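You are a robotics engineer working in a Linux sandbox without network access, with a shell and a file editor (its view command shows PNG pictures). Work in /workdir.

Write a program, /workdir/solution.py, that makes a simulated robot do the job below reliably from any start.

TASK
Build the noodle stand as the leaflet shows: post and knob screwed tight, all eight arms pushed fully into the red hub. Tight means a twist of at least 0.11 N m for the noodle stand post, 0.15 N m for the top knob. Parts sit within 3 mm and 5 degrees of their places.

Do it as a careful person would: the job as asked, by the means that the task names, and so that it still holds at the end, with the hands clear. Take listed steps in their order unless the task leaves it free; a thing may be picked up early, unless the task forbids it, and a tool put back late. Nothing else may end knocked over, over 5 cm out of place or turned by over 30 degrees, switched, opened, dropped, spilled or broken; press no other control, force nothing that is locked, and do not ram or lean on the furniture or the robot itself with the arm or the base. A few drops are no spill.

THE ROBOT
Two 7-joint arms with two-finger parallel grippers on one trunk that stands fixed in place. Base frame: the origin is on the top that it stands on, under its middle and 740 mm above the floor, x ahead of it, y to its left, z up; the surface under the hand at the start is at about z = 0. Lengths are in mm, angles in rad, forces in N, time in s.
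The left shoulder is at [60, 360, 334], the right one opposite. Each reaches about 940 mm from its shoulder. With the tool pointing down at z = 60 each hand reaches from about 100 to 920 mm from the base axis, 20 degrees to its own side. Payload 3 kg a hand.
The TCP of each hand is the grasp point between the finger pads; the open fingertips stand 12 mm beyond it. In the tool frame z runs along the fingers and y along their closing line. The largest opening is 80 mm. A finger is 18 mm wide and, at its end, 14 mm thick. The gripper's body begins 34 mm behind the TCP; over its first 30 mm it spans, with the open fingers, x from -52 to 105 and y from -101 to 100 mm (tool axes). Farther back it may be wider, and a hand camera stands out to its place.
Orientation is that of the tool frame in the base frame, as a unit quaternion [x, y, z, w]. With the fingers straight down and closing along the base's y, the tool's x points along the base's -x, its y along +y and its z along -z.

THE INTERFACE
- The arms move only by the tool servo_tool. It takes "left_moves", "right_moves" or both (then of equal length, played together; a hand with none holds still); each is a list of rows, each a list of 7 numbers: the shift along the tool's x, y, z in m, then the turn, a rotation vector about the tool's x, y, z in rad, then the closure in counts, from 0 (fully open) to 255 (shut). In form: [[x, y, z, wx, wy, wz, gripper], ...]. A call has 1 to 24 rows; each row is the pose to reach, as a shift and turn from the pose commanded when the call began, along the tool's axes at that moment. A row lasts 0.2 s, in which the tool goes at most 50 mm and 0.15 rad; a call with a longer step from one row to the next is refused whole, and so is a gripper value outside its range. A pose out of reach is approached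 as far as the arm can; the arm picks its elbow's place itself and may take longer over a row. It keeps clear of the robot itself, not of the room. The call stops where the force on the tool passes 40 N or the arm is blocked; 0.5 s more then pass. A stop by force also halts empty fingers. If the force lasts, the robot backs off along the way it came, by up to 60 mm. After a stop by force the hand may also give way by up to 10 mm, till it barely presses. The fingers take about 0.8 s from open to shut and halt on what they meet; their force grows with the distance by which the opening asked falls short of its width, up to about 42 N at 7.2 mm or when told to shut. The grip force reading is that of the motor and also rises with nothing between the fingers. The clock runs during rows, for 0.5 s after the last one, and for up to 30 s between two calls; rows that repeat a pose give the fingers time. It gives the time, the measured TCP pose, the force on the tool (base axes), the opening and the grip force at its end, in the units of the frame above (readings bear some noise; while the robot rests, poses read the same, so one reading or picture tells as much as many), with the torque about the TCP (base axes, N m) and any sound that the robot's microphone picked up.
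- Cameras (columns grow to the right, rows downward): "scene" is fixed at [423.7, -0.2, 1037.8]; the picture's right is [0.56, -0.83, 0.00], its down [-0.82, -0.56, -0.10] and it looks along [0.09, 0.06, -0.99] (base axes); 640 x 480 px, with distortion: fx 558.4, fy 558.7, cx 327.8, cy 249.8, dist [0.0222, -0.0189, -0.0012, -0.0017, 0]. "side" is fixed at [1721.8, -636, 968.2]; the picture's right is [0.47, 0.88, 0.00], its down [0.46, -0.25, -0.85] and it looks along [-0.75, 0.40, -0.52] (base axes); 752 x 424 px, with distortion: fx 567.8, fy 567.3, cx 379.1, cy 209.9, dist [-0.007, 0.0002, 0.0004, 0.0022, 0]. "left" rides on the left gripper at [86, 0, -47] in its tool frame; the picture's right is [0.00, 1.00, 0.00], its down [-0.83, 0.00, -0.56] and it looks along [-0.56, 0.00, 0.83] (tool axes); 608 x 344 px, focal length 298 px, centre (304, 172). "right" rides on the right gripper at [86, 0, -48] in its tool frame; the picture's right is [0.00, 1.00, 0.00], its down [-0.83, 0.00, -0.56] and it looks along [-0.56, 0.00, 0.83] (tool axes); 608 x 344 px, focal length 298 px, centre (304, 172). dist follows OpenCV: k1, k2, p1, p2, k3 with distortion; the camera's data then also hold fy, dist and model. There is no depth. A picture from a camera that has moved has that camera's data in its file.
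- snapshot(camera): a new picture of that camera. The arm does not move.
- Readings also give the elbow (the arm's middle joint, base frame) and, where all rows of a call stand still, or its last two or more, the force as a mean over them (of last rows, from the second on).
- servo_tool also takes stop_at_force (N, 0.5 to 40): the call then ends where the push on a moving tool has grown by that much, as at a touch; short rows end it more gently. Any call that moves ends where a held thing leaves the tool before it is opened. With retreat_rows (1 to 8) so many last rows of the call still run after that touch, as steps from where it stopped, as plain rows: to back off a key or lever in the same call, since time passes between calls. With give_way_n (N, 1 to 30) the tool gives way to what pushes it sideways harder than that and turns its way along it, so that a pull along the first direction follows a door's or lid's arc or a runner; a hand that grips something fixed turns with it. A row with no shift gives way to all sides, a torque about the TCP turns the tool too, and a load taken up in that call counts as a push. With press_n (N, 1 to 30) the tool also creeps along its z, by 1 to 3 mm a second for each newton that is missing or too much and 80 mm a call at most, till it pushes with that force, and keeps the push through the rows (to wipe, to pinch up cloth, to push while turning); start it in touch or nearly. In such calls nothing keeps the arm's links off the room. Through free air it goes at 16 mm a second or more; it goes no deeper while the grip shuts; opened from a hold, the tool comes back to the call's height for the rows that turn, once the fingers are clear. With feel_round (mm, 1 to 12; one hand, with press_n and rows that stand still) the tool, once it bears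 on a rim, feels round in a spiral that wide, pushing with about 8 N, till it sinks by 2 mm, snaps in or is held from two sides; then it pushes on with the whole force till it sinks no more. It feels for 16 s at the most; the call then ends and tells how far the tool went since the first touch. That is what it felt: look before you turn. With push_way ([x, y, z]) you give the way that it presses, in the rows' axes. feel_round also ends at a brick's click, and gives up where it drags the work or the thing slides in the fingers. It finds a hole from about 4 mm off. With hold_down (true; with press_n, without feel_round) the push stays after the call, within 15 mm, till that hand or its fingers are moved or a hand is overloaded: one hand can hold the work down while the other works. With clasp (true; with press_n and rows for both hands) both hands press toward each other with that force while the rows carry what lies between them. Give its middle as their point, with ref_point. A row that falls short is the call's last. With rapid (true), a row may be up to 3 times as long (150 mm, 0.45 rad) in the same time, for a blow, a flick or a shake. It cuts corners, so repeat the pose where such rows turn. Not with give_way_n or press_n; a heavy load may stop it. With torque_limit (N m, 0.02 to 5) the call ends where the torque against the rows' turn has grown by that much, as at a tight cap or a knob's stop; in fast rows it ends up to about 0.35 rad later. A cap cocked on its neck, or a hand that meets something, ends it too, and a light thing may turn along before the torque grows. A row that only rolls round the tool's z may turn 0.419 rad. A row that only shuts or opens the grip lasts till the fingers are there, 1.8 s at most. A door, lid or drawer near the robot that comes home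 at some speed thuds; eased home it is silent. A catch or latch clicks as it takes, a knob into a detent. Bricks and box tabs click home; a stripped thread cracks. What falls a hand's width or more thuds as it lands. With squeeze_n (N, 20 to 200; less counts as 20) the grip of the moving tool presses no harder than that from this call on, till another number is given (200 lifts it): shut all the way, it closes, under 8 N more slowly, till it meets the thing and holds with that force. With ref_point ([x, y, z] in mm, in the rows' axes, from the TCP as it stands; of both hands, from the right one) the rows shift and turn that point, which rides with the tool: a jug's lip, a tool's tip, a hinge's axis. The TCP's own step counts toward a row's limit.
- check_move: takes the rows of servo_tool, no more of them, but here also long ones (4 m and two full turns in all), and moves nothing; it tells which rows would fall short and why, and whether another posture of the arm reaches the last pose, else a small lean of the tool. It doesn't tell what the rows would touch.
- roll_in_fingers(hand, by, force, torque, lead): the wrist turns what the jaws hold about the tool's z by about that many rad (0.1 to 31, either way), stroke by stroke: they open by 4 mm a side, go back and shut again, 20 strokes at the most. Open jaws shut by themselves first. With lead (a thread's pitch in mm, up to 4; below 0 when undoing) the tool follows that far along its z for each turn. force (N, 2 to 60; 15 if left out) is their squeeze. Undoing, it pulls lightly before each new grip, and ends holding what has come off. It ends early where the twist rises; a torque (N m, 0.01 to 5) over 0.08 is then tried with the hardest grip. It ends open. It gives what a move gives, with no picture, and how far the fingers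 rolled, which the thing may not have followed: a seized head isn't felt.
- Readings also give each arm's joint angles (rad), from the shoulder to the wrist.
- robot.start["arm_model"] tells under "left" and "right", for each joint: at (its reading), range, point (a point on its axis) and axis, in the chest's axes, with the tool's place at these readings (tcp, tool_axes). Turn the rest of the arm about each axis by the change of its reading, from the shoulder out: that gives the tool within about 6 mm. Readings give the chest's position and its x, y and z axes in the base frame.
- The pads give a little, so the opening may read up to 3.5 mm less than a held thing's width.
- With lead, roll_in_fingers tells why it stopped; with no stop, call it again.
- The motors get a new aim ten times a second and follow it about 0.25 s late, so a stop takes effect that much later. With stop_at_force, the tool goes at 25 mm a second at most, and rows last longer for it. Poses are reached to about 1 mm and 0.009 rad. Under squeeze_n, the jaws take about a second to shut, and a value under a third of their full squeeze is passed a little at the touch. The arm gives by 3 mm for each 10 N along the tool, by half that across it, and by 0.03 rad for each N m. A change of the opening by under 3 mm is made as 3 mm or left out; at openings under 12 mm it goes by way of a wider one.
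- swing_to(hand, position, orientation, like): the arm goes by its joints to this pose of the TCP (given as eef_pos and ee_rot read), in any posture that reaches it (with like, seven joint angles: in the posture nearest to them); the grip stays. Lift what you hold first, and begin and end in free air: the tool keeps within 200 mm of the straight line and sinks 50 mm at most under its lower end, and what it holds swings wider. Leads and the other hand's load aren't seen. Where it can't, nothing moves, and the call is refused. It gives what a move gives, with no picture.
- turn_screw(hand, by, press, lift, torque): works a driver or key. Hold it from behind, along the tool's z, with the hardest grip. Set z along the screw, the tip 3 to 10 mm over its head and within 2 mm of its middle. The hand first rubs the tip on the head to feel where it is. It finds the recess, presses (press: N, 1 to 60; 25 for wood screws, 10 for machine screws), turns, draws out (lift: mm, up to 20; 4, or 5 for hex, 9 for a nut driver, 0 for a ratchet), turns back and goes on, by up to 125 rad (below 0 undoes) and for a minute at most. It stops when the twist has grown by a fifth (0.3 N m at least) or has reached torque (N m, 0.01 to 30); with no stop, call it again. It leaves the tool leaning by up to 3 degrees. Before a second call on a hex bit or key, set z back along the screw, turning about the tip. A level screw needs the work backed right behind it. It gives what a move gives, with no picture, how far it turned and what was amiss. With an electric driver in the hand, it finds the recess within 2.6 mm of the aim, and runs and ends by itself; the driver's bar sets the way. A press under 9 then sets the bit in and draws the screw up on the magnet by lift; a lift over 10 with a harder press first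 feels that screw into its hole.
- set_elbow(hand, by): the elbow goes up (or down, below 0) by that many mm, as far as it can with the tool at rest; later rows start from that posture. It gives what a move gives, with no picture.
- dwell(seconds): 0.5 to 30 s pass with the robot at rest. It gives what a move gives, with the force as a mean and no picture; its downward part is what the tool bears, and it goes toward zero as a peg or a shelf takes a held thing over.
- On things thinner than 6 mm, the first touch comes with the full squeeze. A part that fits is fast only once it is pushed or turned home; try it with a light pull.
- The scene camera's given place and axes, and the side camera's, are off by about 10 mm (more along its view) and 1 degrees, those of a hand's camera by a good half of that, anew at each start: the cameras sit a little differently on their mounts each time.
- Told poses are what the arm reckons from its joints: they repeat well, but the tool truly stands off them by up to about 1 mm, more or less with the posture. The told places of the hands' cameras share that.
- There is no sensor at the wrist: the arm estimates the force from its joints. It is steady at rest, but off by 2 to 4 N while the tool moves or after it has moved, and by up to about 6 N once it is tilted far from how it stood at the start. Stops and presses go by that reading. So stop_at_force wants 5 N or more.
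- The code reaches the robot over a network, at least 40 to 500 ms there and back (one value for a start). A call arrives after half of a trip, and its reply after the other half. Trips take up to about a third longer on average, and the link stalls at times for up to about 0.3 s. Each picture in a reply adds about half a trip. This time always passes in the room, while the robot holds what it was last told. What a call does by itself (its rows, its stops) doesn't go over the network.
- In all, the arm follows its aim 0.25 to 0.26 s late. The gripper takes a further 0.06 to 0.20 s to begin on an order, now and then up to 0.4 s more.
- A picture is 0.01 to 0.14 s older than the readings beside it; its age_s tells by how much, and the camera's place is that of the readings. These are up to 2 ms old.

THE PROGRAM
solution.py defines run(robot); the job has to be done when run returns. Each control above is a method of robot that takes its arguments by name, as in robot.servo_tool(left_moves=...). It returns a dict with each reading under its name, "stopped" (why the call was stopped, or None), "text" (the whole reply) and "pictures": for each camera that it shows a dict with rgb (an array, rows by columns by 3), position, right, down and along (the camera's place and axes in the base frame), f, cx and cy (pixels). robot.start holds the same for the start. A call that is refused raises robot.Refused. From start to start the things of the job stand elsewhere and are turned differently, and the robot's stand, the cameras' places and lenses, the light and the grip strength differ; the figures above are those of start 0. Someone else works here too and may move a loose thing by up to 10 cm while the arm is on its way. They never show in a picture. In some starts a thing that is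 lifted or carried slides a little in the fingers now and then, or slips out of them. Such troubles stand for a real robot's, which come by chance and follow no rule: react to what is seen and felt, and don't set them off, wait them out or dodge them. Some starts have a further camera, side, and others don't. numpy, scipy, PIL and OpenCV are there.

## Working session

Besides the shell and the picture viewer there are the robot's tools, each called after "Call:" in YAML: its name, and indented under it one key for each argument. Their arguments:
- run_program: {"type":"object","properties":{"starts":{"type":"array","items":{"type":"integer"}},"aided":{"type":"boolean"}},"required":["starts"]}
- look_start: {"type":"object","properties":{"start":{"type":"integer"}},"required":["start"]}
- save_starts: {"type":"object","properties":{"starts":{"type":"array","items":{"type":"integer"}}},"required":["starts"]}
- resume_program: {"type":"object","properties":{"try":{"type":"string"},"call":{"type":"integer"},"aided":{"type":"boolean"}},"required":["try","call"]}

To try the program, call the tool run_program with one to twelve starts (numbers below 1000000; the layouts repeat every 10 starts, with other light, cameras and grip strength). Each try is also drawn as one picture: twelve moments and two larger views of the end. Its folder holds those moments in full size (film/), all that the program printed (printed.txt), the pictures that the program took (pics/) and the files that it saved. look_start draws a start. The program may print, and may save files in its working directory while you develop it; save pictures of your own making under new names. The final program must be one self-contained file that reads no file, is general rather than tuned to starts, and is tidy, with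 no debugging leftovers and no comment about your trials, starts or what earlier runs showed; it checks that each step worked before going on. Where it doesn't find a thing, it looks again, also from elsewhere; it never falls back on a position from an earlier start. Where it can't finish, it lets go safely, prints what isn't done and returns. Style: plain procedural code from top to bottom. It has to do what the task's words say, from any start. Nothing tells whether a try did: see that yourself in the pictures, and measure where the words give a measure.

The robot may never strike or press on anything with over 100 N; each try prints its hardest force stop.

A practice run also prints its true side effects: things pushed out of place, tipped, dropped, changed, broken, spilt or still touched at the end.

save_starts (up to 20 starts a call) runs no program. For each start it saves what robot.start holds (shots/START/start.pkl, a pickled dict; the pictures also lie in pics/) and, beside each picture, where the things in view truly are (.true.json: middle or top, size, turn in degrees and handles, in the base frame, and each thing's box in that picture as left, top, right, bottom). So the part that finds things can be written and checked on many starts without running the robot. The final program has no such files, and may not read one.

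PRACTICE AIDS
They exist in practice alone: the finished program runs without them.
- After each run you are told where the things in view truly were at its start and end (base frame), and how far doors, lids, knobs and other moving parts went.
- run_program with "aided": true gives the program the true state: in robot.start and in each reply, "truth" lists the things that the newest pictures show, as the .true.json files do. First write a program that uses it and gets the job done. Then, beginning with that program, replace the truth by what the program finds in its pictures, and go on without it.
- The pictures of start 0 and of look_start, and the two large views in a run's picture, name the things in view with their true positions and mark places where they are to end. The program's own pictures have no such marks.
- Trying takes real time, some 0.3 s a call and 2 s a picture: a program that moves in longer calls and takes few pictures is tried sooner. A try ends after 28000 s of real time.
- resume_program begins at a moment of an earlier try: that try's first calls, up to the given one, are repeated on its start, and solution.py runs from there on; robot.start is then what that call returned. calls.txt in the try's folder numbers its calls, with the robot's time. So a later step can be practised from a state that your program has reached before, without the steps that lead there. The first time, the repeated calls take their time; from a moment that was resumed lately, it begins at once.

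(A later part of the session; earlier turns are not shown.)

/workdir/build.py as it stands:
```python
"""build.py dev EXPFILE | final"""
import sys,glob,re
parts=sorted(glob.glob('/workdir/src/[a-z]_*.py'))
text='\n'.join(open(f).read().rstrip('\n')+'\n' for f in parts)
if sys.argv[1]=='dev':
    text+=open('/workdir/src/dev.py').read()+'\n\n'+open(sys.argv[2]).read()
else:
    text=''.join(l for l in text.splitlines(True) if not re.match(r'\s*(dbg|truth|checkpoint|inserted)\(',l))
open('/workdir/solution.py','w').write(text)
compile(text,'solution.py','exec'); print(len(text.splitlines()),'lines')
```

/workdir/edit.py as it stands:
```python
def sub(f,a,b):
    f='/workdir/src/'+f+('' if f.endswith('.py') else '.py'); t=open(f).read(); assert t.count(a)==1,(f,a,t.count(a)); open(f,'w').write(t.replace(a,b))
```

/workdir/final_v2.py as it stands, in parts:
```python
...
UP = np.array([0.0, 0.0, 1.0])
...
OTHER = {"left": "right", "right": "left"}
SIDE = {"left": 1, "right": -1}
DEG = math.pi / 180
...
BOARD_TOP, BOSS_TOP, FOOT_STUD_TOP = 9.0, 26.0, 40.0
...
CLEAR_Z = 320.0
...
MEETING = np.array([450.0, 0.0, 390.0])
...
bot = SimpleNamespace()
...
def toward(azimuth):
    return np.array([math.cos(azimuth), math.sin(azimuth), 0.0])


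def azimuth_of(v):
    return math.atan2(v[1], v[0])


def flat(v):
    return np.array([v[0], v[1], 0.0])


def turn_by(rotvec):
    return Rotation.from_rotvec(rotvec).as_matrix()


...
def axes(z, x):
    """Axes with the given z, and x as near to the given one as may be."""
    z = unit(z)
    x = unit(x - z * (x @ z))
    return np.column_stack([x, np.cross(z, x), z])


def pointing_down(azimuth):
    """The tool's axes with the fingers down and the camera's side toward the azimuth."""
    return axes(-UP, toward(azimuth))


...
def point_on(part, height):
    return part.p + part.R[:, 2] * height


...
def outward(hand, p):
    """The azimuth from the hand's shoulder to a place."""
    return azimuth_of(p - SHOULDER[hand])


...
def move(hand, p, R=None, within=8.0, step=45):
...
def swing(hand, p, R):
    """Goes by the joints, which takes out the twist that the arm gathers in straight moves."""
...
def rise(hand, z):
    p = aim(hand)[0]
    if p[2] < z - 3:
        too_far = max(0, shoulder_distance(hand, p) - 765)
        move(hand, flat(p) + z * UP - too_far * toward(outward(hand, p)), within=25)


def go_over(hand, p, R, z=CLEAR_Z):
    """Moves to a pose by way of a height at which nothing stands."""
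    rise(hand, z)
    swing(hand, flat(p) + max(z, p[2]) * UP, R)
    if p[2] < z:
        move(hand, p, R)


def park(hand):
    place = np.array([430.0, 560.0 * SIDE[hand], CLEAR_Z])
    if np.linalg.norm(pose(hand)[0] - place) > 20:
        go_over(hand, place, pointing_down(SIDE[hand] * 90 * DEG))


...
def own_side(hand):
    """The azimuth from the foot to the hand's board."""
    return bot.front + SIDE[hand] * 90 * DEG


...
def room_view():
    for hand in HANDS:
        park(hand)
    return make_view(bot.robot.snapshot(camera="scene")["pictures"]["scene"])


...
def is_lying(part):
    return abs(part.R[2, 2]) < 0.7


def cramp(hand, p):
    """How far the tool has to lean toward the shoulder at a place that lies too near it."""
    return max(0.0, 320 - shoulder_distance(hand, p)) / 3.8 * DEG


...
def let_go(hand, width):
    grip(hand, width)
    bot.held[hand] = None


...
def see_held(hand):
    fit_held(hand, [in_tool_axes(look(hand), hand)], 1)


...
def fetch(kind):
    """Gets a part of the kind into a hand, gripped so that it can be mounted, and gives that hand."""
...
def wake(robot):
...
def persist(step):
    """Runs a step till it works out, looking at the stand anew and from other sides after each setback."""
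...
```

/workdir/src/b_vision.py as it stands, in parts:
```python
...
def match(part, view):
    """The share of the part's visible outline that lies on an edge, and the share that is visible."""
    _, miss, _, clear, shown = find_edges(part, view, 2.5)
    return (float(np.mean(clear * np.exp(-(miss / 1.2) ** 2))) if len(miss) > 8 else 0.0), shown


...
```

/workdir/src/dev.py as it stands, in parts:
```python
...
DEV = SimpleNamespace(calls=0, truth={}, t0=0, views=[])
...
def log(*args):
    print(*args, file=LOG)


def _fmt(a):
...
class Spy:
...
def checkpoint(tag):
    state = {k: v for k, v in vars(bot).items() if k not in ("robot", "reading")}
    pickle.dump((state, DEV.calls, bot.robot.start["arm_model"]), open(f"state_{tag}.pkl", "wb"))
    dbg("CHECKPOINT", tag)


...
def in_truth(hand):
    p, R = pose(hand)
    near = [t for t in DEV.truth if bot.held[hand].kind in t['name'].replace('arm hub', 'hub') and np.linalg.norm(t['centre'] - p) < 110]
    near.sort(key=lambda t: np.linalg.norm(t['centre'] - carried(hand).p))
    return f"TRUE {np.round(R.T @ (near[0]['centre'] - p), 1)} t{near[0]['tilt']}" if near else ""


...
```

```bash
cd /workdir && cp final_v2.py solution.py; grep -E "^@" runs/067_start124/log.txt | grep -vE "EDGE|twist| stand |calibrate|REL" | awk -F'[@ ]' '$2>110 && $2<420' | cut -c1-230 | head -50
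```

```text
@118 height <post [487.8, -122.1, 104.9] z[-0.0, 0.0, 1.0] s0.34> -1.131
@118 CHECKPOINT 2
@123 seek [398.89  45.23  24.  ] [<hub [397.2, 47.8, 19.8] yaw-5.2 s0.86>]
@128 take 120 <hub [397.1, 47.0, 22.0] yaw-5.0 s0.61>
@130 take 45 <hub [396.9, 46.8, 22.9] yaw-5.2 s0.45>
@130 SETBACK mount_hub the hub is no longer where it was
@146 seek [398.85  45.29  24.  ] [<hub [397.5, 47.9, 20.5] yaw-5.0 s0.90>]
@151 take 120 <hub [397.0, 47.2, 21.7] yaw-5.0 s0.64>
@153 take 45 <hub [396.9, 46.8, 22.6] yaw-5.2 s0.53>
@159 held <hub [0.1, 0.0, 3.2] z[0.004, -0.0, -1.0] s0.00> -> <hub [0.9, 0.5, 2.3] z[0.013, -0.0, -1.0] s0.97> TRUE [ 1.7 -1.3  2.9] t0
@163 held <hub [0.9, 0.5, 2.3] z[0.013, -0.0, -1.0] s0.97> -> <hub [0.8, 0.4, 2.6] z[-0.003, 0.002, -1.0] s0.94> TRUE [1.3 0.7 3.8] t1
@167 peck [0. 0. 0.] [ -0.32  -0.08 201.95]
@175 height <hub [488.0, -123.2, 198.8] yaw3.1 s0.84> -0.193
@175 CHECKPOINT 3
@180 seek [324.1 197.1  24. ] [<knob [320.4, 201.4, 16.7] z[-0.0, -0.0, -1.0] s0.76>]
@185 take 120 <knob [321.2, 200.2, 17.8] z[-0.0, -0.0, -1.0] s0.62>
@187 take 45 <knob [321.5, 199.5, 17.1] z[0.0, -0.0, -1.0] s0.46>
@187 SETBACK mount_knob the knob is no longer where it was
@203 seek [324.3  197.05  24.  ] [<knob [320.1, 200.9, 16.1] z[-0.0, -0.0, -1.0] s0.74>]
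@208 take 120 <knob [321.0, 200.1, 17.6] z[-0.0, -0.0, -1.0] s0.64>
@210 take 45 <knob [321.4, 199.7, 17.8] z[0.0, -0.0, -1.0] s0.51>
@216 held <knob [-0.4, -0.1, 17.9] z[-0.06, -0.006, 0.998] s0.00> -> <knob [1.0, 0.1, 15.7] z[-0.064, -0.007, 0.998] s0.62> TRUE [ 1.3  0.5 16.1] t179
@220 held <knob [1.0, 0.1, 15.7] z[-0.064, -0.007, 0.998] s0.62> -> <knob [-0.4, 0.2, 17.0] z[-0.063, -0.009, 0.998] s0.81> TRUE [ 1.4 -2.  14.5] t90
@223 offered <knob [449.2, -18.6, 390.2] z[-0.057, -0.998, -0.007] s0.00> -> <knob [451.5, -13.3, 391.3] z[-0.051, -0.999, -0.001] s0.60>
@233 SETBACK mount_knob the right hand does not reach [ 450. -300.  390.]
@247 seek [245.45 146.01  24.  ] []
@253 seek [270.78  37.43  24.  ] []
@259 seek [478.29 116.71  20.  ] []
@266 seek [ 495.91 -362.96   20.  ] []
@273 seek [614.81 -58.39  20.  ] []
@280 seek [ 619.21 -178.31   20.  ] []
@287 seek [353.51 -27.96  20.  ] []
@294 seek [ 360.86 -227.83   20.  ] []
@301 seek [471.68 296.59  20.  ] [<knob [266.8, 20.5, 36.6] z[0.981, 0.195, -0.021] s0.64>]
@306 take 120 <knob [271.5, 24.1, 39.5] z[0.986, 0.163, -0.027] s0.27>
@306 SETBACK mount_knob the knob is no longer where it was
@322 seek [245.43 146.09  24.  ] []
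@328 seek [270.68  37.31  24.  ] []
@334 seek [478.74 116.63  20.  ] []
@341 seek [ 496.36 -363.05   20.  ] []
@348 seek [615.26 -58.47  20.  ] []
@355 seek [ 619.66 -178.39   20.  ] []
@362 seek [353.96 -28.05  20.  ] []
@369 seek [ 361.31 -227.91   20.  ] []
@376 seek [472.13 296.51  20.  ] [<knob [248.2, 120.8, 48.2] z[-0.999, -0.014, 0.036] s0.57>]
@381 take 120 <knob [251.0, 122.8, 50.5] z[-0.996, -0.051, 0.069] s0.05>
@381 SETBACK mount_knob the knob is no longer where it was
@397 seek [231.73 145.87  24.  ] []
@403 seek [479.13 117.14  20.  ] []
@410 seek [ 496.76 -362.53   20.  ] []
```

```bash
cd /workdir && awk '($1>=210 && $1<=236) || /^@2[123][0-9] /' runs/067_start124/log.txt | grep -v "held\|take" | cut -c1-420; grep -E "calibrate|survey" runs/067_start124/log.txt | cut -c1-250;  grep -E "calibrate|survey" runs/067_start114/log.txt | cut -c1-250
```

```text
   210 snap left
   211 300.8 l1 [321.7, 199.8, 57.1] F[-1.3, -1.1, 0.1] T[0.1, -0.15, 0.02] w53.7 q0.038,-0.005,0.164,0.0  | the left forearm leant on something, up to 6 N
   212 303.1 l9 [321.9, 199.9, 33.0] F[-1.1, -1.3, 0.4] T[0.2, -0.15, -0.01] w53.7 q0.019,-0.026,0.072,0.014 {'stop_at_force': 7} | the left forearm leant on something, up to 6 N
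   213 304.0 l1 [321.8, 199.9, 33.1] F[-1.2, -1.3, 0.5] T[0.21, -0.15, 0.02] w53.7 q0.019,-0.026,0.072,0.014  | 
   214 305.1 l1 [322.3, 199.8, 34.9] F[0.6, -1.2, 6.1] T[0.23, 0.06, -0.03] w19.9 q-0.016,-0.044,0.08,0.033  | 
   215 306.6 l1 [321.9, 199.5, 69.5] F[-0.6, -2.2, -1.1] T[0.12, -0.13, -0.01] w19.9 q0.0,-0.03,0.218,0.024  | 
   216 snap left
   217 308.5 l6 [322.1, 198.8, 318.6] F[-1.3, -1.2, -1.7] T[0.1, -0.07, -0.06] w19.9 q0.01,0.005,1.18,-0.002  | 
   218 313.4 l0 [450.1, 100.5, 389.1] F[-0.6, 0.0, -0.5] T[0.05, -0.08, 0.03] w19.9 q-0.028,-0.009,1.196,-2.55 swing_to | 
@219 EDGE left j7 0.00 q3 -1.31 in fetch pass_across
   219 317.1 l13 [450.1, -0.6, 388.4] F[-2.4, 0.9, -0.5] T[0.23, -0.17, 0.22] w19.9 q-1.312,0.817,0.03,-3.646  | 
   220 snap left
   221 319.0 r0 [450.2, -225.1, 388.8] F[0.5, -1.1, 0.3] T[-0.01, 0.22, 0.12] w80.0 q0.005,-0.003,1.21,-1.236 swing_to | 
   222 322.4 r14 [448.3, -75.4, 388.9] F[-1.7, -0.1, -1.9] T[0.19, 0.25, -0.15] w56.0 q-0.579,1.724,1.19,-2.403  | 
   223 snap right
@223 offered <knob [449.2, -18.6, 390.2] z[-0.057, -0.998, -0.007] s0.00> -> <knob [451.5, -13.3, 391.3] z[-0.051, -0.999, -0.001] s0.60>
   224 323.2 r1 [451.6, -44.1, 389.9] F[-0.8, -0.9, -2.5] T[0.33, -0.09, 0.28] w56.0 q-0.543,1.794,1.178,-2.41  | 
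   225 325.1 r3 [453.0, -21.5, 389.7] F[-0.3, -0.8, -4.2] T[0.28, 0.14, 0.13] w56.0 q-0.51,1.847,1.154,-2.41  | 
   226 326.2 r1 [452.2, -21.4, 389.6] F[-3.5, -1.3, -4.6] T[0.31, 0.13, 0.03] w30.2 q-0.51,1.847,1.154,-2.41  | 
@227 EDGE left j7 0.00 q3 -1.31 in pass_across withdraw let_go grip
   227 327.4 l1 [450.1, -0.5, 388.8] F[-3.2, -0.6, -0.4] T[0.27, -0.21, 0.37] w55.9 q-1.311,0.819,0.026,-3.646  | 
@228 EDGE left j7 0.23 q3 -1.32 in pass_across withdraw
   228 328.3 l2 [448.5, 69.6, 389.2] F[-2.0, -0.4, -0.3] T[0.27, -0.28, 0.19] w55.9 q-1.321,0.578,0.194,-3.421  | 
   229 331.5 l13 [449.7, 200.5, 389.1] F[-1.5, -0.9, -0.6] T[0.16, -0.25, 0.06] w55.9 q-0.532,-0.264,1.237,-2.52  | 
   230 336.8 r24 [452.3, -186.3, 388.7] F[0.4, 2.7, -2.1] T[-0.28, 0.28, -0.06] w30.2 q-0.187,0.03,1.141,-2.615  | 
   231 337.9 r2 [451.5, -199.7, 388.4] F[-0.2, 1.9, -1.3] T[-0.23, 0.22, -0.2] w30.2 q-0.173,-0.072,1.208,-2.69  | 
   232 340.8 l0 [430.2, 560.6, 318.7] F[0.0, -0.8, 1.0] T[0.25, -0.03, 0.09] w55.9 q-0.101,-0.038,1.019,-2.039 swing_to | 
@233 SETBACK mount_knob the right hand does not reach [ 450. -300.  390.]
   234 343.9 l1 [430.4, 560.3, 318.7] F[-0.4, -0.4, 1.3] T[0.07, -0.02, 0.02] w69.9 q-0.101,-0.04,1.019,-2.039  | heard: thud, thud
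   235 345.1 r1 [453.9, -276.7, 388.7] F[0.0, -0.8, -0.2] T[-0.04, -0.08, 0.27] w30.0 q-0.066,-0.031,1.215,-1.696  | 
   236 347.0 r0 [431.5, -559.6, 318.0] F[3.0, -0.1, -0.5] T[-0.02, 0.4, -0.04] w30.0 q-0.099,-0.044,1.012,-2.026 swing_to | 
@238 stand <crown [487.1, -123.1, 199.1] yaw1.6 s0.80>
@18 calibrate left [ 4.25  1.5  -2.84] [-0.17  0.76  0.66] <foot [487.1, -119.7, -0.9] z[0.0, 0.0, 1.0] s0.83>
@33 calibrate right [-0.12 -4.13  1.81] [-0.12  0.28 -0.13] <foot [488.8, -118.8, -1.8] z[-0.0, -0.0, 1.0] s0.83>
@36 survey 2.105 <foot [487.1, -119.7, 0.0] z[0.0, 0.0, 1.0] s0.00> {'left': array([0.  , 0.  , 0.87]), 'right': array([-1.62, -0.95,  1.81])} [-14.47  -9.38   0.  ] [ 487.12 -119.77    0.  ]
@18 calibrate left [-4.06  3.14 -5.48] [-0.03  0.22  0.36] <foot [486.5, -119.3, 0.3] z[0.0, 0.0, 1.0] s0.89>
@33 calibrate right [ 4.26  3.14 -1.36] [-0.49  0.01 -0.22] <foot [488.2, -119.2, -0.3] z[-0.0, 0.0, 1.0] s0.82>
@36 survey 3.157 <foot [486.5, -119.3, 0.0] z[0.0, 0.0, 1.0] s0.00> {'left': array([ 0.  ,  0.  , -0.28]), 'right': array([-1.68, -0.05,  0.25])} [-12.96 -14.94   0.  ] [ 486.47 -119.19    0.  ]
```

```bash
cd /workdir && grep -n "^   233 " runs/067_start124/log.txt | cut -c1-600; grep -n -B1 -A1 "^233 \|^232 " runs/067_start124/calls.txt; awk '($1>=186 && $1<=210)' runs/067_start124/log.txt | grep -E "leant|stopp" | cut -c1-260; echo; grep -c "leant" runs/067*/log.txt | tr '\n' ' '; echo;  grep "leant" runs/06[67]*/log.txt | cut -c1-250 | head -20
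```

```text
302:   233 343.0 r0 [453.9, -276.6, 388.7] F[0.3, -0.8, -0.1] T[-0.04, -0.05, 0.26] w0.0 q-0.065,-0.031,1.215,-1.695 swing_to | heard: thud / stopped (right hand): the held thing left the tool; the commanded pose is now the measured one
231-231 337.9 s servo_tool
232:232 340.8 s swing_to
233:233 343.0 s swing_to
234-234 343.9 s servo_tool

runs/067_start110/log.txt:0 runs/067_start111/log.txt:0 runs/067_start112/log.txt:0 runs/067_start113/log.txt:0 runs/067_start114/log.txt:2 runs/067_start115/log.txt:0 runs/067_start116/log.txt:0 runs/067_start117/log.txt:0 runs/067_start118/log.txt:0 runs/067_start119/log.txt:0 runs/067_start121/log.txt:0 runs/067_start124/log.txt:2 
runs/067_start114/log.txt:   164 307.3 l1 [320.0, 200.3, 57.9] F[0.5, -1.6, 1.1] T[0.05, 0.16, 0.17] w53.9 q0.012,-0.012,0.176,0.01  | the left forearm leant on something, up to 5 N
runs/067_start114/log.txt:   165 309.9 l8 [320.4, 199.9, 33.8] F[-1.4, -0.8, 1.7] T[0.01, -0.15, -0.07] w53.9 q0.005,-0.023,0.087,0.016 {'stop_at_force': 7} | the left forearm leant on something, up to 6 N
runs/067_start124/log.txt:   211 300.8 l1 [321.7, 199.8, 57.1] F[-1.3, -1.1, 0.1] T[0.1, -0.15, 0.02] w53.7 q0.038,-0.005,0.164,0.0  | the left forearm leant on something, up to 6 N
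runs/067_start124/log.txt:   212 303.1 l9 [321.9, 199.9, 33.0] F[-1.1, -1.3, 0.4] T[0.2, -0.15, -0.01] w53.7 q0.019,-0.026,0.072,0.014 {'stop_at_force': 7} | the left forearm leant on something, up to 6 N
```

```bash
cd /workdir && cat > t27.py <<'E'
import glob,re,numpy as np,os
cnt={}
for f in sorted(glob.glob('runs/0[2-6]*/log.txt')):
    prev=None
    for l in open(f):
        if 'left the tool' in l: print(f[5:19],'LEFT',l[:60].strip(),prev and prev[0],'swing' if 'swing_to' in l else '')
        if re.match(r'@\d+ (take|offered|CHECKPOINT|peck|entered|front)',l): prev=None if 'offered' in l or 'take' in l or 'CHECK' in l else prev
        if re.match(r'@\d+ (peck|entered)',l): prev=None; continue
        m=re.match(r'@(\d+) held <(\w+) .*TRUE \[([^\]]*)\] t(\d+)',l)
        if not m: continue
        k=m[2]; t=np.array(m[3].split(),float)
        if prev and prev[0]==k:
            cnt[k]=cnt.get(k,0)+1
            d=t-prev[1]
            if abs(d[0])>3 or abs(d[2])>(4 if k=='arm' else 3): print(f[5:19],m[1],k,prev[1],'->',t,'t',prev[2],m[4])
        prev=(k,t,m[4])
print(cnt)
E
python3 t27.py | cut -c1-170 | tail -50
```

```text
037_start18/lo 267 arm [-35.    1.9  -0.3] -> [-38.5   0.6  -0.6] t 90 90
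037_start18/lo 389 arm [-34.6   2.2  -0. ] -> [-38.1   0.5   0. ] t 90 90
044_start32/lo LEFT 493 811.2 l10 [587.5, -137.5, 233.0] F[-3.2, -1.5, -1.5] None 
045_start32/lo LEFT 224 415.5 l24 [572.8, -129.8, 232.6] F[-0.8, -3.3, -2.9] None 
045_start34/lo 181 knob [ 0.7 -1.1  8.8] -> [-4.3 -1.1  8.2] t 2 4
045_start34/lo 522 arm [-36.4  -0.5   0.4] -> [-36.   -0.    5.5] t 90 85
045_start34/lo 708 arm [-38.    0.5   0.6] -> [-37.    0.8   4.9] t 90 84
045_start46/lo 276 arm [-34.3   1.2   0.2] -> [-37.9   1.2   0.8] t 90 89
045_start46/lo 341 arm [-34.4   1.6   0.8] -> [-37.8   1.    0.4] t 90 90
045_start46/lo 403 arm [-33.8   1.7   1. ] -> [-37.1   0.9   0.2] t 90 90
047_start44/lo 328 knob [-0.3  0.5 15.8] -> [-0.5 -0.8 19.1] t 178 90
050_start69/lo 57 post [-20.9  -1.4  -0. ] -> [-19.8  -1.7  -3.1] t 90 1
061_start48/lo LEFT 806 1042.3 l7 [572.9, -129.3, 237.8] F[1.0, 1.2, -0.3] T[ None 
063_start4073/ LEFT 135 199.8 l5 [427.2, 86.7, 85.7] F[-1.1, -1.0, 0.1] T[0.2 hub 
063_start4073/ LEFT @135 SETBACK mount_hub the left hand was stopped: stopped in hub 
063_start9078/ 350 arm [-35.1   0.2   1.9] -> [-38.7   0.9   2.2] t 90 89
063_start9078/ 474 arm [-34.7   0.3   1.7] -> [-37.8   0.9   4.1] t 90 87
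067_start124/l LEFT 233 343.0 r0 [453.9, -276.6, 388.7] F[0.3, -0.8, -0.1] T[ None swing
{'arm': 1641, 'post': 63, 'hub': 62, 'knob': 68}
```

```bash
cd /workdir && cat > solution.py <<'E'
import numpy as np
from scipy.spatial.transform import Rotation
def show(robot, r, tag):
    t = robot.snapshot(camera="right")["truth"]
    R = Rotation.from_quat(r["right_ee_rot"]).as_matrix()
    for x in t:
        if "knob" in x["name"]:
            print(tag, r["time_s"], r["right_gripper_width"], r["right_finger_force"], np.round(R.T @ (np.array(x["centre"]) - r["right_eef_pos"]), 1), x["tilt"], x["yaw"], r["stopped"])
def run(robot):
    r = robot.dwell(seconds=0.5)
    show(robot, r, "start")
    r = robot.dwell(seconds=8)
    show(robot, r, "rest")
    q = lambda a: Rotation.from_matrix(np.array([[np.cos(a), np.sin(a), 0], [np.sin(a), -np.cos(a), 0], [0, 0, -1]])).as_quat().tolist()
    for y, a in ((-300, -1.57), (-200, 0), (-300, -1.57), (-200, 0), (-300, -1.57)):
        r = robot.swing_to(hand="right", position=[450, y, 390], orientation=q(a))
        show(robot, r, "swing")
E
```

```text
(no output)
```

Call:
resume_program:
  try: "067_start124"
  call: 232
  aided: true

```text
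start 124: the program ran to its end; ended at 363 s after 14 calls; force stops 0; side effects: nt knob is still touched; picture: runs/068_start124/film.png
truly, at the start (base frame, mm): noodle stand foot middle [488.0, -119.0, 20.0], turned -86.0 degrees; arm hub middle [397.0, 48.0, 22.0], turned -140.0 degrees; drying arm middle [618.0, -361.0, 23.0], turned 5.0 degrees; drying arm middle [576.0, -364.0, 23.0], turned 5.0 degrees; drying arm middle [534.0, -367.0, 23.0], turned 5.0 degrees; drying arm middle [492.0, -371.0, 23.0], turned 5.0 degrees; drying arm middle [621.0, 151.0, 23.0], turned 180.0 degrees; drying arm middle [579.0, 151.0, 23.0], turned 180.0 degrees; drying arm middle [537.0, 151.0, 23.0], turned 180.0 degrees; drying arm middle [495.0, 151.0, 23.0], turned 180.0 degrees; noodle stand post middle [432.0, -385.0, 30.0], turned 5.0 degrees; top knob middle [321.0, 201.0, 19.0], turned 171.0 degrees; right noodle board middle [515.0, 155.0, 11.0], turned 90.0 degrees; left noodle board middle [512.0, -373.0, 13.0], turned 95.0 degrees
truly, at the end (base frame, mm): noodle stand foot middle [488.0, -121.0, 20.0], turned -88.0 degrees; arm hub middle [488.0, -122.0, 199.0], turned -43.0 degrees; drying arm middle [618.0, -361.0, 23.0], turned 5.0 degrees; drying arm middle [576.0, -364.0, 23.0], turned 5.0 degrees; drying arm middle [534.0, -367.0, 23.0], turned 5.0 degrees; drying arm middle [492.0, -371.0, 23.0], turned 5.0 degrees; drying arm middle [621.0, 151.0, 23.0], turned -180.0 degrees; drying arm middle [579.0, 151.0, 23.0], turned -180.0 degrees; drying arm middle [537.0, 151.0, 23.0], turned -180.0 degrees; drying arm middle [495.0, 151.0, 23.0], turned -180.0 degrees; noodle stand post middle [488.0, -121.0, 126.0], turned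 -139.0 degrees; top knob middle [450.0, -305.0, 383.0], turned -27.0 degrees; left noodle board middle [512.0, -373.0, 13.0], turned 95.0 degrees
start 341.9 30.2 34.5 [ 1.4 -0.4  4.4] 1 68.0 None
rest 350.5 30.2 34.1 [ 1.4 -0.4  4.4] 1 68.0 None
swing 352.9 30.2 33.8 [4.8 0.2 7.4] 0 -26.0 None
swing 355.4 30.2 33.9 [4.4 0.3 7.4] 0 63.0 None
swing 357.8 30.2 33.9 [4.9 0.7 7.6] 0 -27.0 None
swing 360.3 30.2 33.8 [ 5.1 -0.4  7.1] 0 63.0 None
swing 362.7 30.2 33.8 [4.7 0.1 7.3] 0 -27.0 None
```

```bash
cd /workdir && cp final_v2.py solution.py && python3 - <<'E'
from edit import sub
sub('d_pick','''def grip_pose(hand, part):
    """The tool's pose that takes the part from above, and the opening for it."""
    axis = part.R[:, 2]
    if part.kind in ("arm", "post"):
        along, width = (-36, 28) if part.kind == "arm" else (0, 46)
        if part.kind == "arm" and cramp(hand, point_on(part, along)) > 0:
            along = 28
        p, R = point_on(part, along), axes(axis * axis[2] - UP, -axis)
        ground = 0.0 if p[2] < (10.5 if part.kind == "arm" else 17.5) else BOARD_TOP
''','''# For a lying part: where along it to grip, the opening for it and its radius.
LYING_GRIPS = {"arm": (-36, 28, 6), "post": (0, 46, 13), "knob": (-14, 48, 15)}


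def grip_pose(hand, part):
    """The tool's pose that takes the part from above, and the opening for it."""
    axis = part.R[:, 2]
    if is_lying(part):
        along, width, radius = LYING_GRIPS[part.kind]
        if part.kind == "arm" and cramp(hand, point_on(part, along)) > 0:
            along = 28
        p, R = point_on(part, along), axes(axis * axis[2] - UP, -axis)
        ground = 0.0 if p[2] < radius + BOARD_TOP / 2 else BOARD_TOP
''')
sub('d_pick','''    taker = OTHER[giver]
    way, ahead = np.array([0.0, SIDE[giver], 0.0]), toward(0)
    park(taker)
    rise(giver, CLEAR_Z)
    swing(giver, MEETING + 100 * way, pointing_down(0))
    move(giver, MEETING, axes(-way, ahead))
''','''    taker, held = OTHER[giver], bot.held[giver]
    way, ahead = np.array([0.0, SIDE[giver], 0.0]), toward(0)
    park(taker)
    rise(giver, CLEAR_Z)
    if held.kind == "knob" and is_lying(held):
        swing(giver, MEETING, pointing_down(azimuth_of(way)))
    else:
        swing(giver, MEETING + 100 * way, pointing_down(0))
        move(giver, MEETING, axes(-way, ahead))
''')
sub('d_pick','pointing_down(0 if bot.held[giver].kind == "arm"','pointing_down(0 if held.kind == "arm"')
E
cat > exp/drop.py <<'E'
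KIND = "knob"
def run(robot):
    robot = Spy(robot)
    rng = np.random.default_rng(int(abs(robot.start["left_eef_pos"][0]) * 10))
    wake(robot)
    persist(survey)
    checkpoint(1)
    def get():
        return fetch(KIND)
    for trial in range(3):
        hand = persist(get)
        place = flat(bot.stand.p) + rng.uniform(110, 140) * toward(own_side(hand) + rng.choice([-1, 1]) * rng.uniform(40, 60) * DEG)
        R = pointing_down(outward(hand, place) + SIDE[hand] * rng.uniform(60, 200) * DEG)
        go_over(hand, place + 150 * UP, R)
        see_held(hand)
        print("held", _fmt(bot.held[hand]), in_truth(hand))
        move(hand, place + rng.uniform(45, 60) * UP, R @ turn_by((0, 40 * DEG * np.sign((R @ turn_by((0, 0.5, 0)))[2, 0]), 0)))
        let_go(hand, 70)
        rise(hand, CLEAR_Z)
        room_view()
        print("dropped", np.round(place), [(t["centre"], t["tilt"], t["yaw"]) for t in DEV.truth if KIND in t["name"]])
        bot.hints[KIND] = []
    hand = persist(get)
    see_held(hand)
    print("held", _fmt(bot.held[hand]), in_truth(hand))
E
python3 build.py dev exp/drop.py
```

```text
1709 lines
```

Call:
run_program:
  starts: [2,5,9]
  aided: true

```text
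start 2: the program crashed; ended at 94 s after 59 calls; force stops 0; side effects: nt knob is still touched; picture: runs/069_start2/film.png
truly, at the start (base frame, mm): noodle stand foot middle [572.0, -129.0, 20.0], turned 12.0 degrees; arm hub middle [404.0, 126.0, 22.0], turned 178.0 degrees; drying arm middle [627.0, -393.0, 23.0], turned -1.0 degrees; drying arm middle [585.0, -392.0, 23.0], turned -1.0 degrees; drying arm middle [543.0, -391.0, 23.0], turned -1.0 degrees; drying arm middle [501.0, -390.0, 23.0], turned -1.0 degrees; drying arm middle [619.0, 148.0, 23.0], turned -180.0 degrees; drying arm middle [577.0, 148.0, 23.0], turned -180.0 degrees; drying arm middle [535.0, 148.0, 23.0], turned -180.0 degrees; drying arm middle [493.0, 148.0, 23.0], turned -180.0 degrees; noodle stand post middle [440.0, -398.0, 30.0], turned -1.0 degrees; top knob middle [418.0, 270.0, 28.0], turned -94.0 degrees; right noodle board middle [513.0, 152.0, 11.0], turned 90.0 degrees; left noodle board middle [521.0, -395.0, 13.0], turned 89.0 degrees; noodle stand leaflet middle [218.0, -46.0, 133.0], turned 94.0 degrees
truly, at the end (base frame, mm): noodle stand foot middle [572.0, -129.0, 20.0], turned 12.0 degrees; arm hub middle [404.0, 126.0, 22.0], turned 178.0 degrees; drying arm middle [627.0, -393.0, 23.0], turned -1.0 degrees; drying arm middle [585.0, -392.0, 23.0], turned -1.0 degrees; drying arm middle [543.0, -391.0, 23.0], turned -1.0 degrees; drying arm middle [501.0, -390.0, 23.0], turned -1.0 degrees; drying arm middle [619.0, 148.0, 23.0], turned -180.0 degrees; drying arm middle [577.0, 148.0, 23.0], turned -180.0 degrees; drying arm middle [535.0, 148.0, 23.0], turned -180.0 degrees; drying arm middle [493.0, 148.0, 23.0], turned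 -180.0 degrees; noodle stand post middle [440.0, -398.0, 30.0], turned -1.0 degrees; top knob middle [668.0, -67.0, 106.0], turned 64.0 degrees; right noodle board middle [513.0, 152.0, 11.0], turned 90.0 degrees; left noodle board middle [521.0, -395.0, 13.0], turned 89.0 degrees; small yellow t-shirt middle [167.0, -580.0, 38.0], its own corners (two of the hem, then the upper outer ends) [[166.0, -568.0, 27.0], [153.0, -586.0, 5.0], [226.0, -602.0, 5.0], [85.0, -620.0, 7.0]], the middle of its top edge [160.0, -641.0, 5.0], 18% lying open; ironing basket middle [170.0, -587.0, 23.0], turned 180.0 degrees
held <knob [0.7, -0.7, 4.6] z[0.013, -0.004, -1.0] s0.92> TRUE [ 0.  -0.4  5.2] t1
Traceback (most recent call last):
  File "solution.py", line 1701, in run
    move(hand, place + rng.uniform(45, 60) * UP, R @ turn_by((0, 40 * DEG * np.sign((R @ turn_by((0, 0.5, 0)))[2, 0]), 0)))
    ~~~~^^^^^^^^^^^^^^^^^^^^^^^^^^^^^^^^^^^^^^^^^^^^^^^^^^^^^^^^^^^^^^^^^^^^^^^^^^^^^^^^^^^^^^^^^^^^^^^^^^^^^^^^^^^^^^^^^^^
  File "solution.py", line 468, in move
    raise Setback(f"the {hand} hand does not reach {np.round(p)}")
<run_path>.Setback: the left hand does not reach [671. -69.  60.]

start 5: the program crashed; ended at 366 s after 187 calls; force stops 0; side effects: nt knob is still touched; picture: runs/069_start5/film.png
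truly, at the start (base frame, mm): noodle stand foot middle [508.0, -111.0, 20.0], turned 106.0 degrees; arm hub middle [346.0, 123.0, 22.0], turned 93.0 degrees; drying arm middle [571.0, -371.0, 23.0], turned 0.0 degrees; drying arm middle [529.0, -371.0, 23.0], turned 0.0 degrees; drying arm middle [487.0, -371.0, 23.0], turned 0.0 degrees; drying arm middle [445.0, -371.0, 23.0], turned 0.0 degrees; drying arm middle [571.0, 151.0, 23.0], turned -180.0 degrees; drying arm middle [529.0, 151.0, 23.0], turned -180.0 degrees; drying arm middle [487.0, 151.0, 23.0], turned -180.0 degrees; drying arm middle [445.0, 151.0, 23.0], turned -180.0 degrees; noodle stand post middle [384.0, -380.0, 30.0], turned 0.0 degrees; top knob middle [389.0, 232.0, 28.0], turned -155.0 degrees; left noodle board middle [465.0, -375.0, 13.0], turned 90.0 degrees; right noodle board middle [465.0, 155.0, 11.0], turned 90.0 degrees
truly, at the end (base frame, mm): noodle stand foot middle [508.0, -111.0, 20.0], turned 106.0 degrees; arm hub middle [346.0, 123.0, 22.0], turned 93.0 degrees; drying arm middle [571.0, -371.0, 23.0], turned 0.0 degrees; drying arm middle [529.0, -371.0, 23.0], turned 0.0 degrees; drying arm middle [487.0, -371.0, 23.0], turned 0.0 degrees; drying arm middle [445.0, -371.0, 23.0], turned 0.0 degrees; drying arm middle [571.0, 151.0, 23.0], turned 180.0 degrees; drying arm middle [529.0, 151.0, 23.0], turned 180.0 degrees; drying arm middle [487.0, 151.0, 23.0], turned 180.0 degrees; drying arm middle [445.0, 151.0, 23.0], turned 180.0 degrees; noodle stand post middle [384.0, -380.0, 30.0], turned 0.0 degrees; top knob middle [450.0, -13.0, 388.0], turned -11.0 degrees; noodle stand leaflet middle [174.0, -30.0, 133.0], turned 86.0 degrees; right noodle board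 middle [465.0, 155.0, 11.0], turned 90.0 degrees
held <knob [0.4, -0.5, 5.8] z[0.01, -0.004, -1.0] s0.79> TRUE [1.3 0.1 6. ] t1
dropped [596. -28.   0.] [([597.0, -28.0, 15.0], 75, -24.0)]
setback: the right hand does not hold the knob
setback: the right hand does not hold the knob
setback: the right hand does not hold the knob
setback: the right hand does not hold the knob
setback: the right hand does not hold the knob
setback: the right hand does not hold the knob
setback: the right hand does not hold the knob
Traceback (most recent call last):
  File "solution.py", line 1695, in run
    hand = persist(get)
  File "solution.py", line 1515, in persist
    raise Setback("no attempt worked out")
<run_path>.Setback: no attempt worked out

start 9: the program crashed; ended at 800 s after 551 calls; force stops 0; side effects: nt knob on the floor; picture: runs/069_start9/film.png
truly, at the start (base frame, mm): noodle stand foot middle [582.0, -100.0, 20.0], turned 108.0 degrees; arm hub middle [437.0, 113.0, 22.0], turned 75.0 degrees; drying arm middle [621.0, -371.0, 23.0], turned 0.0 degrees; drying arm middle [579.0, -371.0, 23.0], turned 0.0 degrees; drying arm middle [537.0, -371.0, 23.0], turned 0.0 degrees; drying arm middle [495.0, -371.0, 23.0], turned 0.0 degrees; drying arm middle [621.0, 151.0, 23.0], turned -180.0 degrees; drying arm middle [579.0, 151.0, 23.0], turned -180.0 degrees; drying arm middle [537.0, 151.0, 23.0], turned -180.0 degrees; drying arm middle [495.0, 151.0, 23.0], turned -180.0 degrees; noodle stand post middle [434.0, -380.0, 30.0], turned 0.0 degrees; top knob middle [455.0, 219.0, 28.0], turned 100.0 degrees; right noodle board middle [515.0, 155.0, 11.0], turned 90.0 degrees; left noodle board middle [515.0, -375.0, 13.0],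 turned 90.0 degrees
truly, at the end (base frame, mm): noodle stand foot middle [582.0, -99.0, 20.0], turned 108.0 degrees; arm hub middle [437.0, 113.0, 22.0], turned 75.0 degrees; drying arm middle [621.0, -371.0, 23.0], turned 0.0 degrees; drying arm middle [579.0, -371.0, 23.0], turned 0.0 degrees; drying arm middle [537.0, -371.0, 23.0], turned 0.0 degrees; drying arm middle [495.0, -371.0, 23.0], turned 0.0 degrees; drying arm middle [621.0, 151.0, 23.0], turned 180.0 degrees; drying arm middle [579.0, 151.0, 23.0], turned 180.0 degrees; drying arm middle [537.0, 151.0, 23.0], turned 180.0 degrees; drying arm middle [495.0, 151.0, 23.0], turned 180.0 degrees; noodle stand post middle [434.0, -380.0, 30.0], turned 0.0 degrees; top knob middle [1005.0, -482.0, -724.0], turned 176.0 degrees; left noodle board middle [515.0, -375.0, 13.0], turned 90.0 degrees; small yellow t-shirt middle [167.0, -579.0, 38.0], its own corners (two of the hem, then the upper outer ends) [[167.0, -568.0, 27.0], [153.0, -586.0, 5.0], [226.0, -602.0, 5.0], [85.0, -620.0, 7.0]], the middle of its top edge [160.0, -641.0, 5.0], 18% lying open; ironing basket middle [170.0, -587.0, 23.0], turned -180.0 degrees
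held <knob [1.2, -0.3, 5.0] z[0.009, 0.007, -1.0] s0.99> TRUE [ 1.4 -0.3  5.6] t1
dropped [465. -24.   0.] [([447.0, -27.0, 15.0], 75, -149.0)]
held <knob [-0.1, 0.9, 8.6] z[-0.005, -0.004, -1.0] s0.87> TRUE [0.2 0.6 9.1] t2
dropped [ 672. -164.    0.] [([1005.0, -482.0, -724.0], 97, 176.0)]
setback: no loose knob is to be seen
setback: no loose knob is to be seen
setback: no loose knob is to be seen
setback: no loose knob is to be seen
setback: no loose knob is to be seen
setback: no loose knob is to be seen
setback: no loose knob is to be seen
Traceback (most recent call last):
  File "solution.py", line 1695, in run
    hand = persist(get)
  File "solution.py", line 1515, in persist
    raise Setback("no attempt worked out")
<run_path>.Setback: no attempt worked out
```

```bash
cd /workdir && cp final_v2.py solution.py; for r in 069_start5 069_start9; do n=$(grep -n "offered" runs/$r/log.txt | head -1 | cut -d: -f1); sed -n "$((n-16)),$((n+8))p" runs/$r/log.txt | grep -v snap | sed -e 's/ T\[[^]]*\]//' | cut -c1-250; echo; done
```

```text
@76 take 45 <knob [596.8, -29.4, 13.8] z[0.132, -0.975, 0.176] s0.76>
   77 130.3 l1 [595.1, -14.9, 39.5] F[-1.2, -0.7, -1.1] w48.2 q0.044,0.239,0.456,-1.054  | 
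   78 133.0 l9 [595.2, -15.4, 15.7] F[-0.7, 0.8, 1.1] w48.2 q0.051,0.239,0.422,-1.059 {'stop_at_force': 7} | 
   79 134.1 l1 [595.0, -15.5, 14.9] F[-1.2, 0.6, 0.7] w48.2 q0.052,0.239,0.421,-1.059  | 
   80 135.6 l1 [595.0, -15.5, 14.9] F[-1.1, 0.7, 0.7] w19.9 q0.052,0.239,0.421,-1.061  | 
   81 136.8 l2 [595.3, -15.7, 70.6] F[-0.9, 0.1, -1.7] w19.9 q0.044,0.22,0.501,-1.033  | 
@82 held <knob [-13.7, 0.0, 3.2] z[-1.0, 0.001, -0.0] s0.00> -> <knob [-13.7, -0.4, 3.0] z[-1.0, 0.003, 0.0] s0.84> TRUE [-12.7  -0.5   2.5] t75
   83 139.4 l6 [593.7, -15.9, 319.6] F[0.0, 1.3, -1.2] w19.9 q0.003,0.159,0.988,-0.934  | 
   84 140.9 l0 [449.4, -0.1, 390.2] F[0.1, -0.4, -1.0] w19.9 q0.08,0.01,1.21,-0.829 swing_to | 
@85 held <knob [-13.7, -0.4, 3.0] z[-1.0, 0.003, 0.0] s0.84> -> <knob [-13.6, -0.4, 3.0] z[-1.0, 0.003, 0.0] s0.81> TRUE [-12.2  -0.1   2. ] t85
   86 144.6 r0 [450.4, -220.9, 387.1] F[0.8, 0.0, 1.6] w79.9 q-0.01,-0.002,1.206,-1.229 swing_to | 
   87 148.1 r13 [451.3, -71.3, 387.5] F[0.3, -2.1, 0.7] w55.9 q-0.569,1.672,1.251,-2.377  | 
@88 offered <knob [449.7, -14.3, 387.1] z[0.006, -1.0, 0.003] s0.00> -> <knob [450.2, -12.3, 388.9] z[-0.007, -1.0, 0.014] s0.76>
      truth top knob [450.0, -13.0, 388.0] -12.0 85 [365.0, 410.0]
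   89 149.8 r1 [451.4, -43.8, 389.3] F[-0.8, -3.4, 0.1] w55.9 q-0.522,1.735,1.201,-2.377  | 
   90 151.2 r3 [451.0, -18.3, 388.2] F[1.1, -1.7, 0.6] w55.9 q-0.489,1.798,1.178,-2.389  | 
   91 157.1 r1 [450.4, -18.5, 388.6] F[0.7, -1.7, -1.5] w50.9 q-0.487,1.794,1.176,-2.388  | 
@91 SETBACK get the right hand does not hold the knob
   92 158.3 r1 [450.5, -18.5, 388.7] F[1.0, -2.1, 1.3] w64.8 q-0.489,1.799,1.183,-2.398  | 
   93 159.4 r1 [450.7, -58.5, 389.0] F[-0.5, -0.7, 0.2] w64.8 q-0.529,1.705,1.223,-2.379  | 
   94 162.4 l0 [429.6, 560.2, 320.3] F[-0.4, -0.3, -0.2] w19.9 q-0.103,-0.044,1.019,-2.03 swing_to | 

@76 take 45 <knob [446.6, -28.9, 13.6] z[-0.026, -0.975, 0.22] s0.81>
   77 110.1 l1 [447.0, -15.5, 38.9] F[-0.7, -0.7, -0.4] w48.1 q0.209,0.34,0.19,-1.192  | 
   78 112.3 l8 [446.8, -15.9, 15.0] F[-1.7, -0.1, 1.2] w48.1 q0.218,0.337,0.147,-1.203 {'stop_at_force': 7} | 
   79 113.1 l1 [446.8, -15.9, 15.1] F[-1.7, 0.1, 1.1] w48.1 q0.218,0.337,0.147,-1.203  | 
   80 114.3 l1 [446.7, -15.8, 15.0] F[-1.6, 0.1, 1.1] w19.8 q0.218,0.337,0.147,-1.203  | 
   81 115.3 l2 [447.3, -15.1, 69.7] F[-0.5, -0.6, -1.2] w19.8 q0.215,0.325,0.257,-1.168  | 
@82 held <knob [-12.4, 0.0, 4.2] z[-1.0, 0.0, 0.0] s0.00> -> <knob [-14.4, -0.3, 2.9] z[-1.0, 0.002, 0.001] s0.99> TRUE [-14.   -0.3   3.4] t77
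   83 117.3 l6 [447.4, -14.2, 320.0] F[-0.1, 0.3, 0.1] w19.8 q0.204,0.251,0.86,-1.025  | 
   84 118.6 l0 [450.2, -0.3, 390.2] F[-2.4, -0.8, 1.0] w19.8 q0.003,0.0,1.21,-0.826 swing_to | 
@85 held <knob [-14.4, -0.3, 2.9] z[-1.0, 0.002, 0.001] s0.99> -> <knob [-15.3, -0.4, 3.7] z[-1.0, 0.002, 0.002] s0.78> TRUE [-14.7  -0.5   3.8] t89
   86 121.6 r0 [449.8, -222.9, 387.9] F[-0.1, 0.3, 0.9] w80.1 q-0.012,-0.005,1.21,-1.227 swing_to | 
   87 124.8 r13 [449.5, -72.3, 387.3] F[-1.5, 0.8, -0.9] w55.9 q-0.585,1.676,1.253,-2.388  | 
@88 offered <knob [450.1, -15.6, 387.1] z[0.003, -1.0, 0.001] s0.00> -> <knob [450.6, -13.8, 387.9] z[-0.015, -1.0, -0.014] s0.80>
      truth top knob [450.0, -14.0, 387.0] -179.0 89 [366.0, 408.0]
   89 125.8 r1 [448.5, -44.8, 388.6] F[-1.6, 2.3, -0.2] w55.9 q-0.545,1.756,1.225,-2.403  | 
   90 127.0 r3 [449.1, -20.9, 388.3] F[-1.1, 0.2, -0.7] w55.9 q-0.513,1.829,1.206,-2.421  | 
   91 128.7 r1 [450.0, -23.2, 387.7] F[1.2, -3.8, -1.5] w30.4 q-0.515,1.824,1.204,-2.417  | 
   92 129.9 l1 [450.5, 0.2, 389.8] F[0.3, 3.1, 0.9] w55.4 q0.003,0.0,1.21,-0.827  | 
   93 130.9 l2 [450.4, 0.2, 459.9] F[-1.7, 0.3, 0.9] w55.6 q0.01,0.002,1.384,-0.827  | 
   94 134.1 l13 [449.9, 199.4, 389.8] F[-2.4, 0.3, 0.1] w55.6 q-0.349,-0.157,1.222,-2.618  | 
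   95 139.6 r24 [449.0, -185.8, 390.5] F[-0.4, 1.0, 0.3] w30.4 q-0.183,0.033,1.148,-2.613  | 
```

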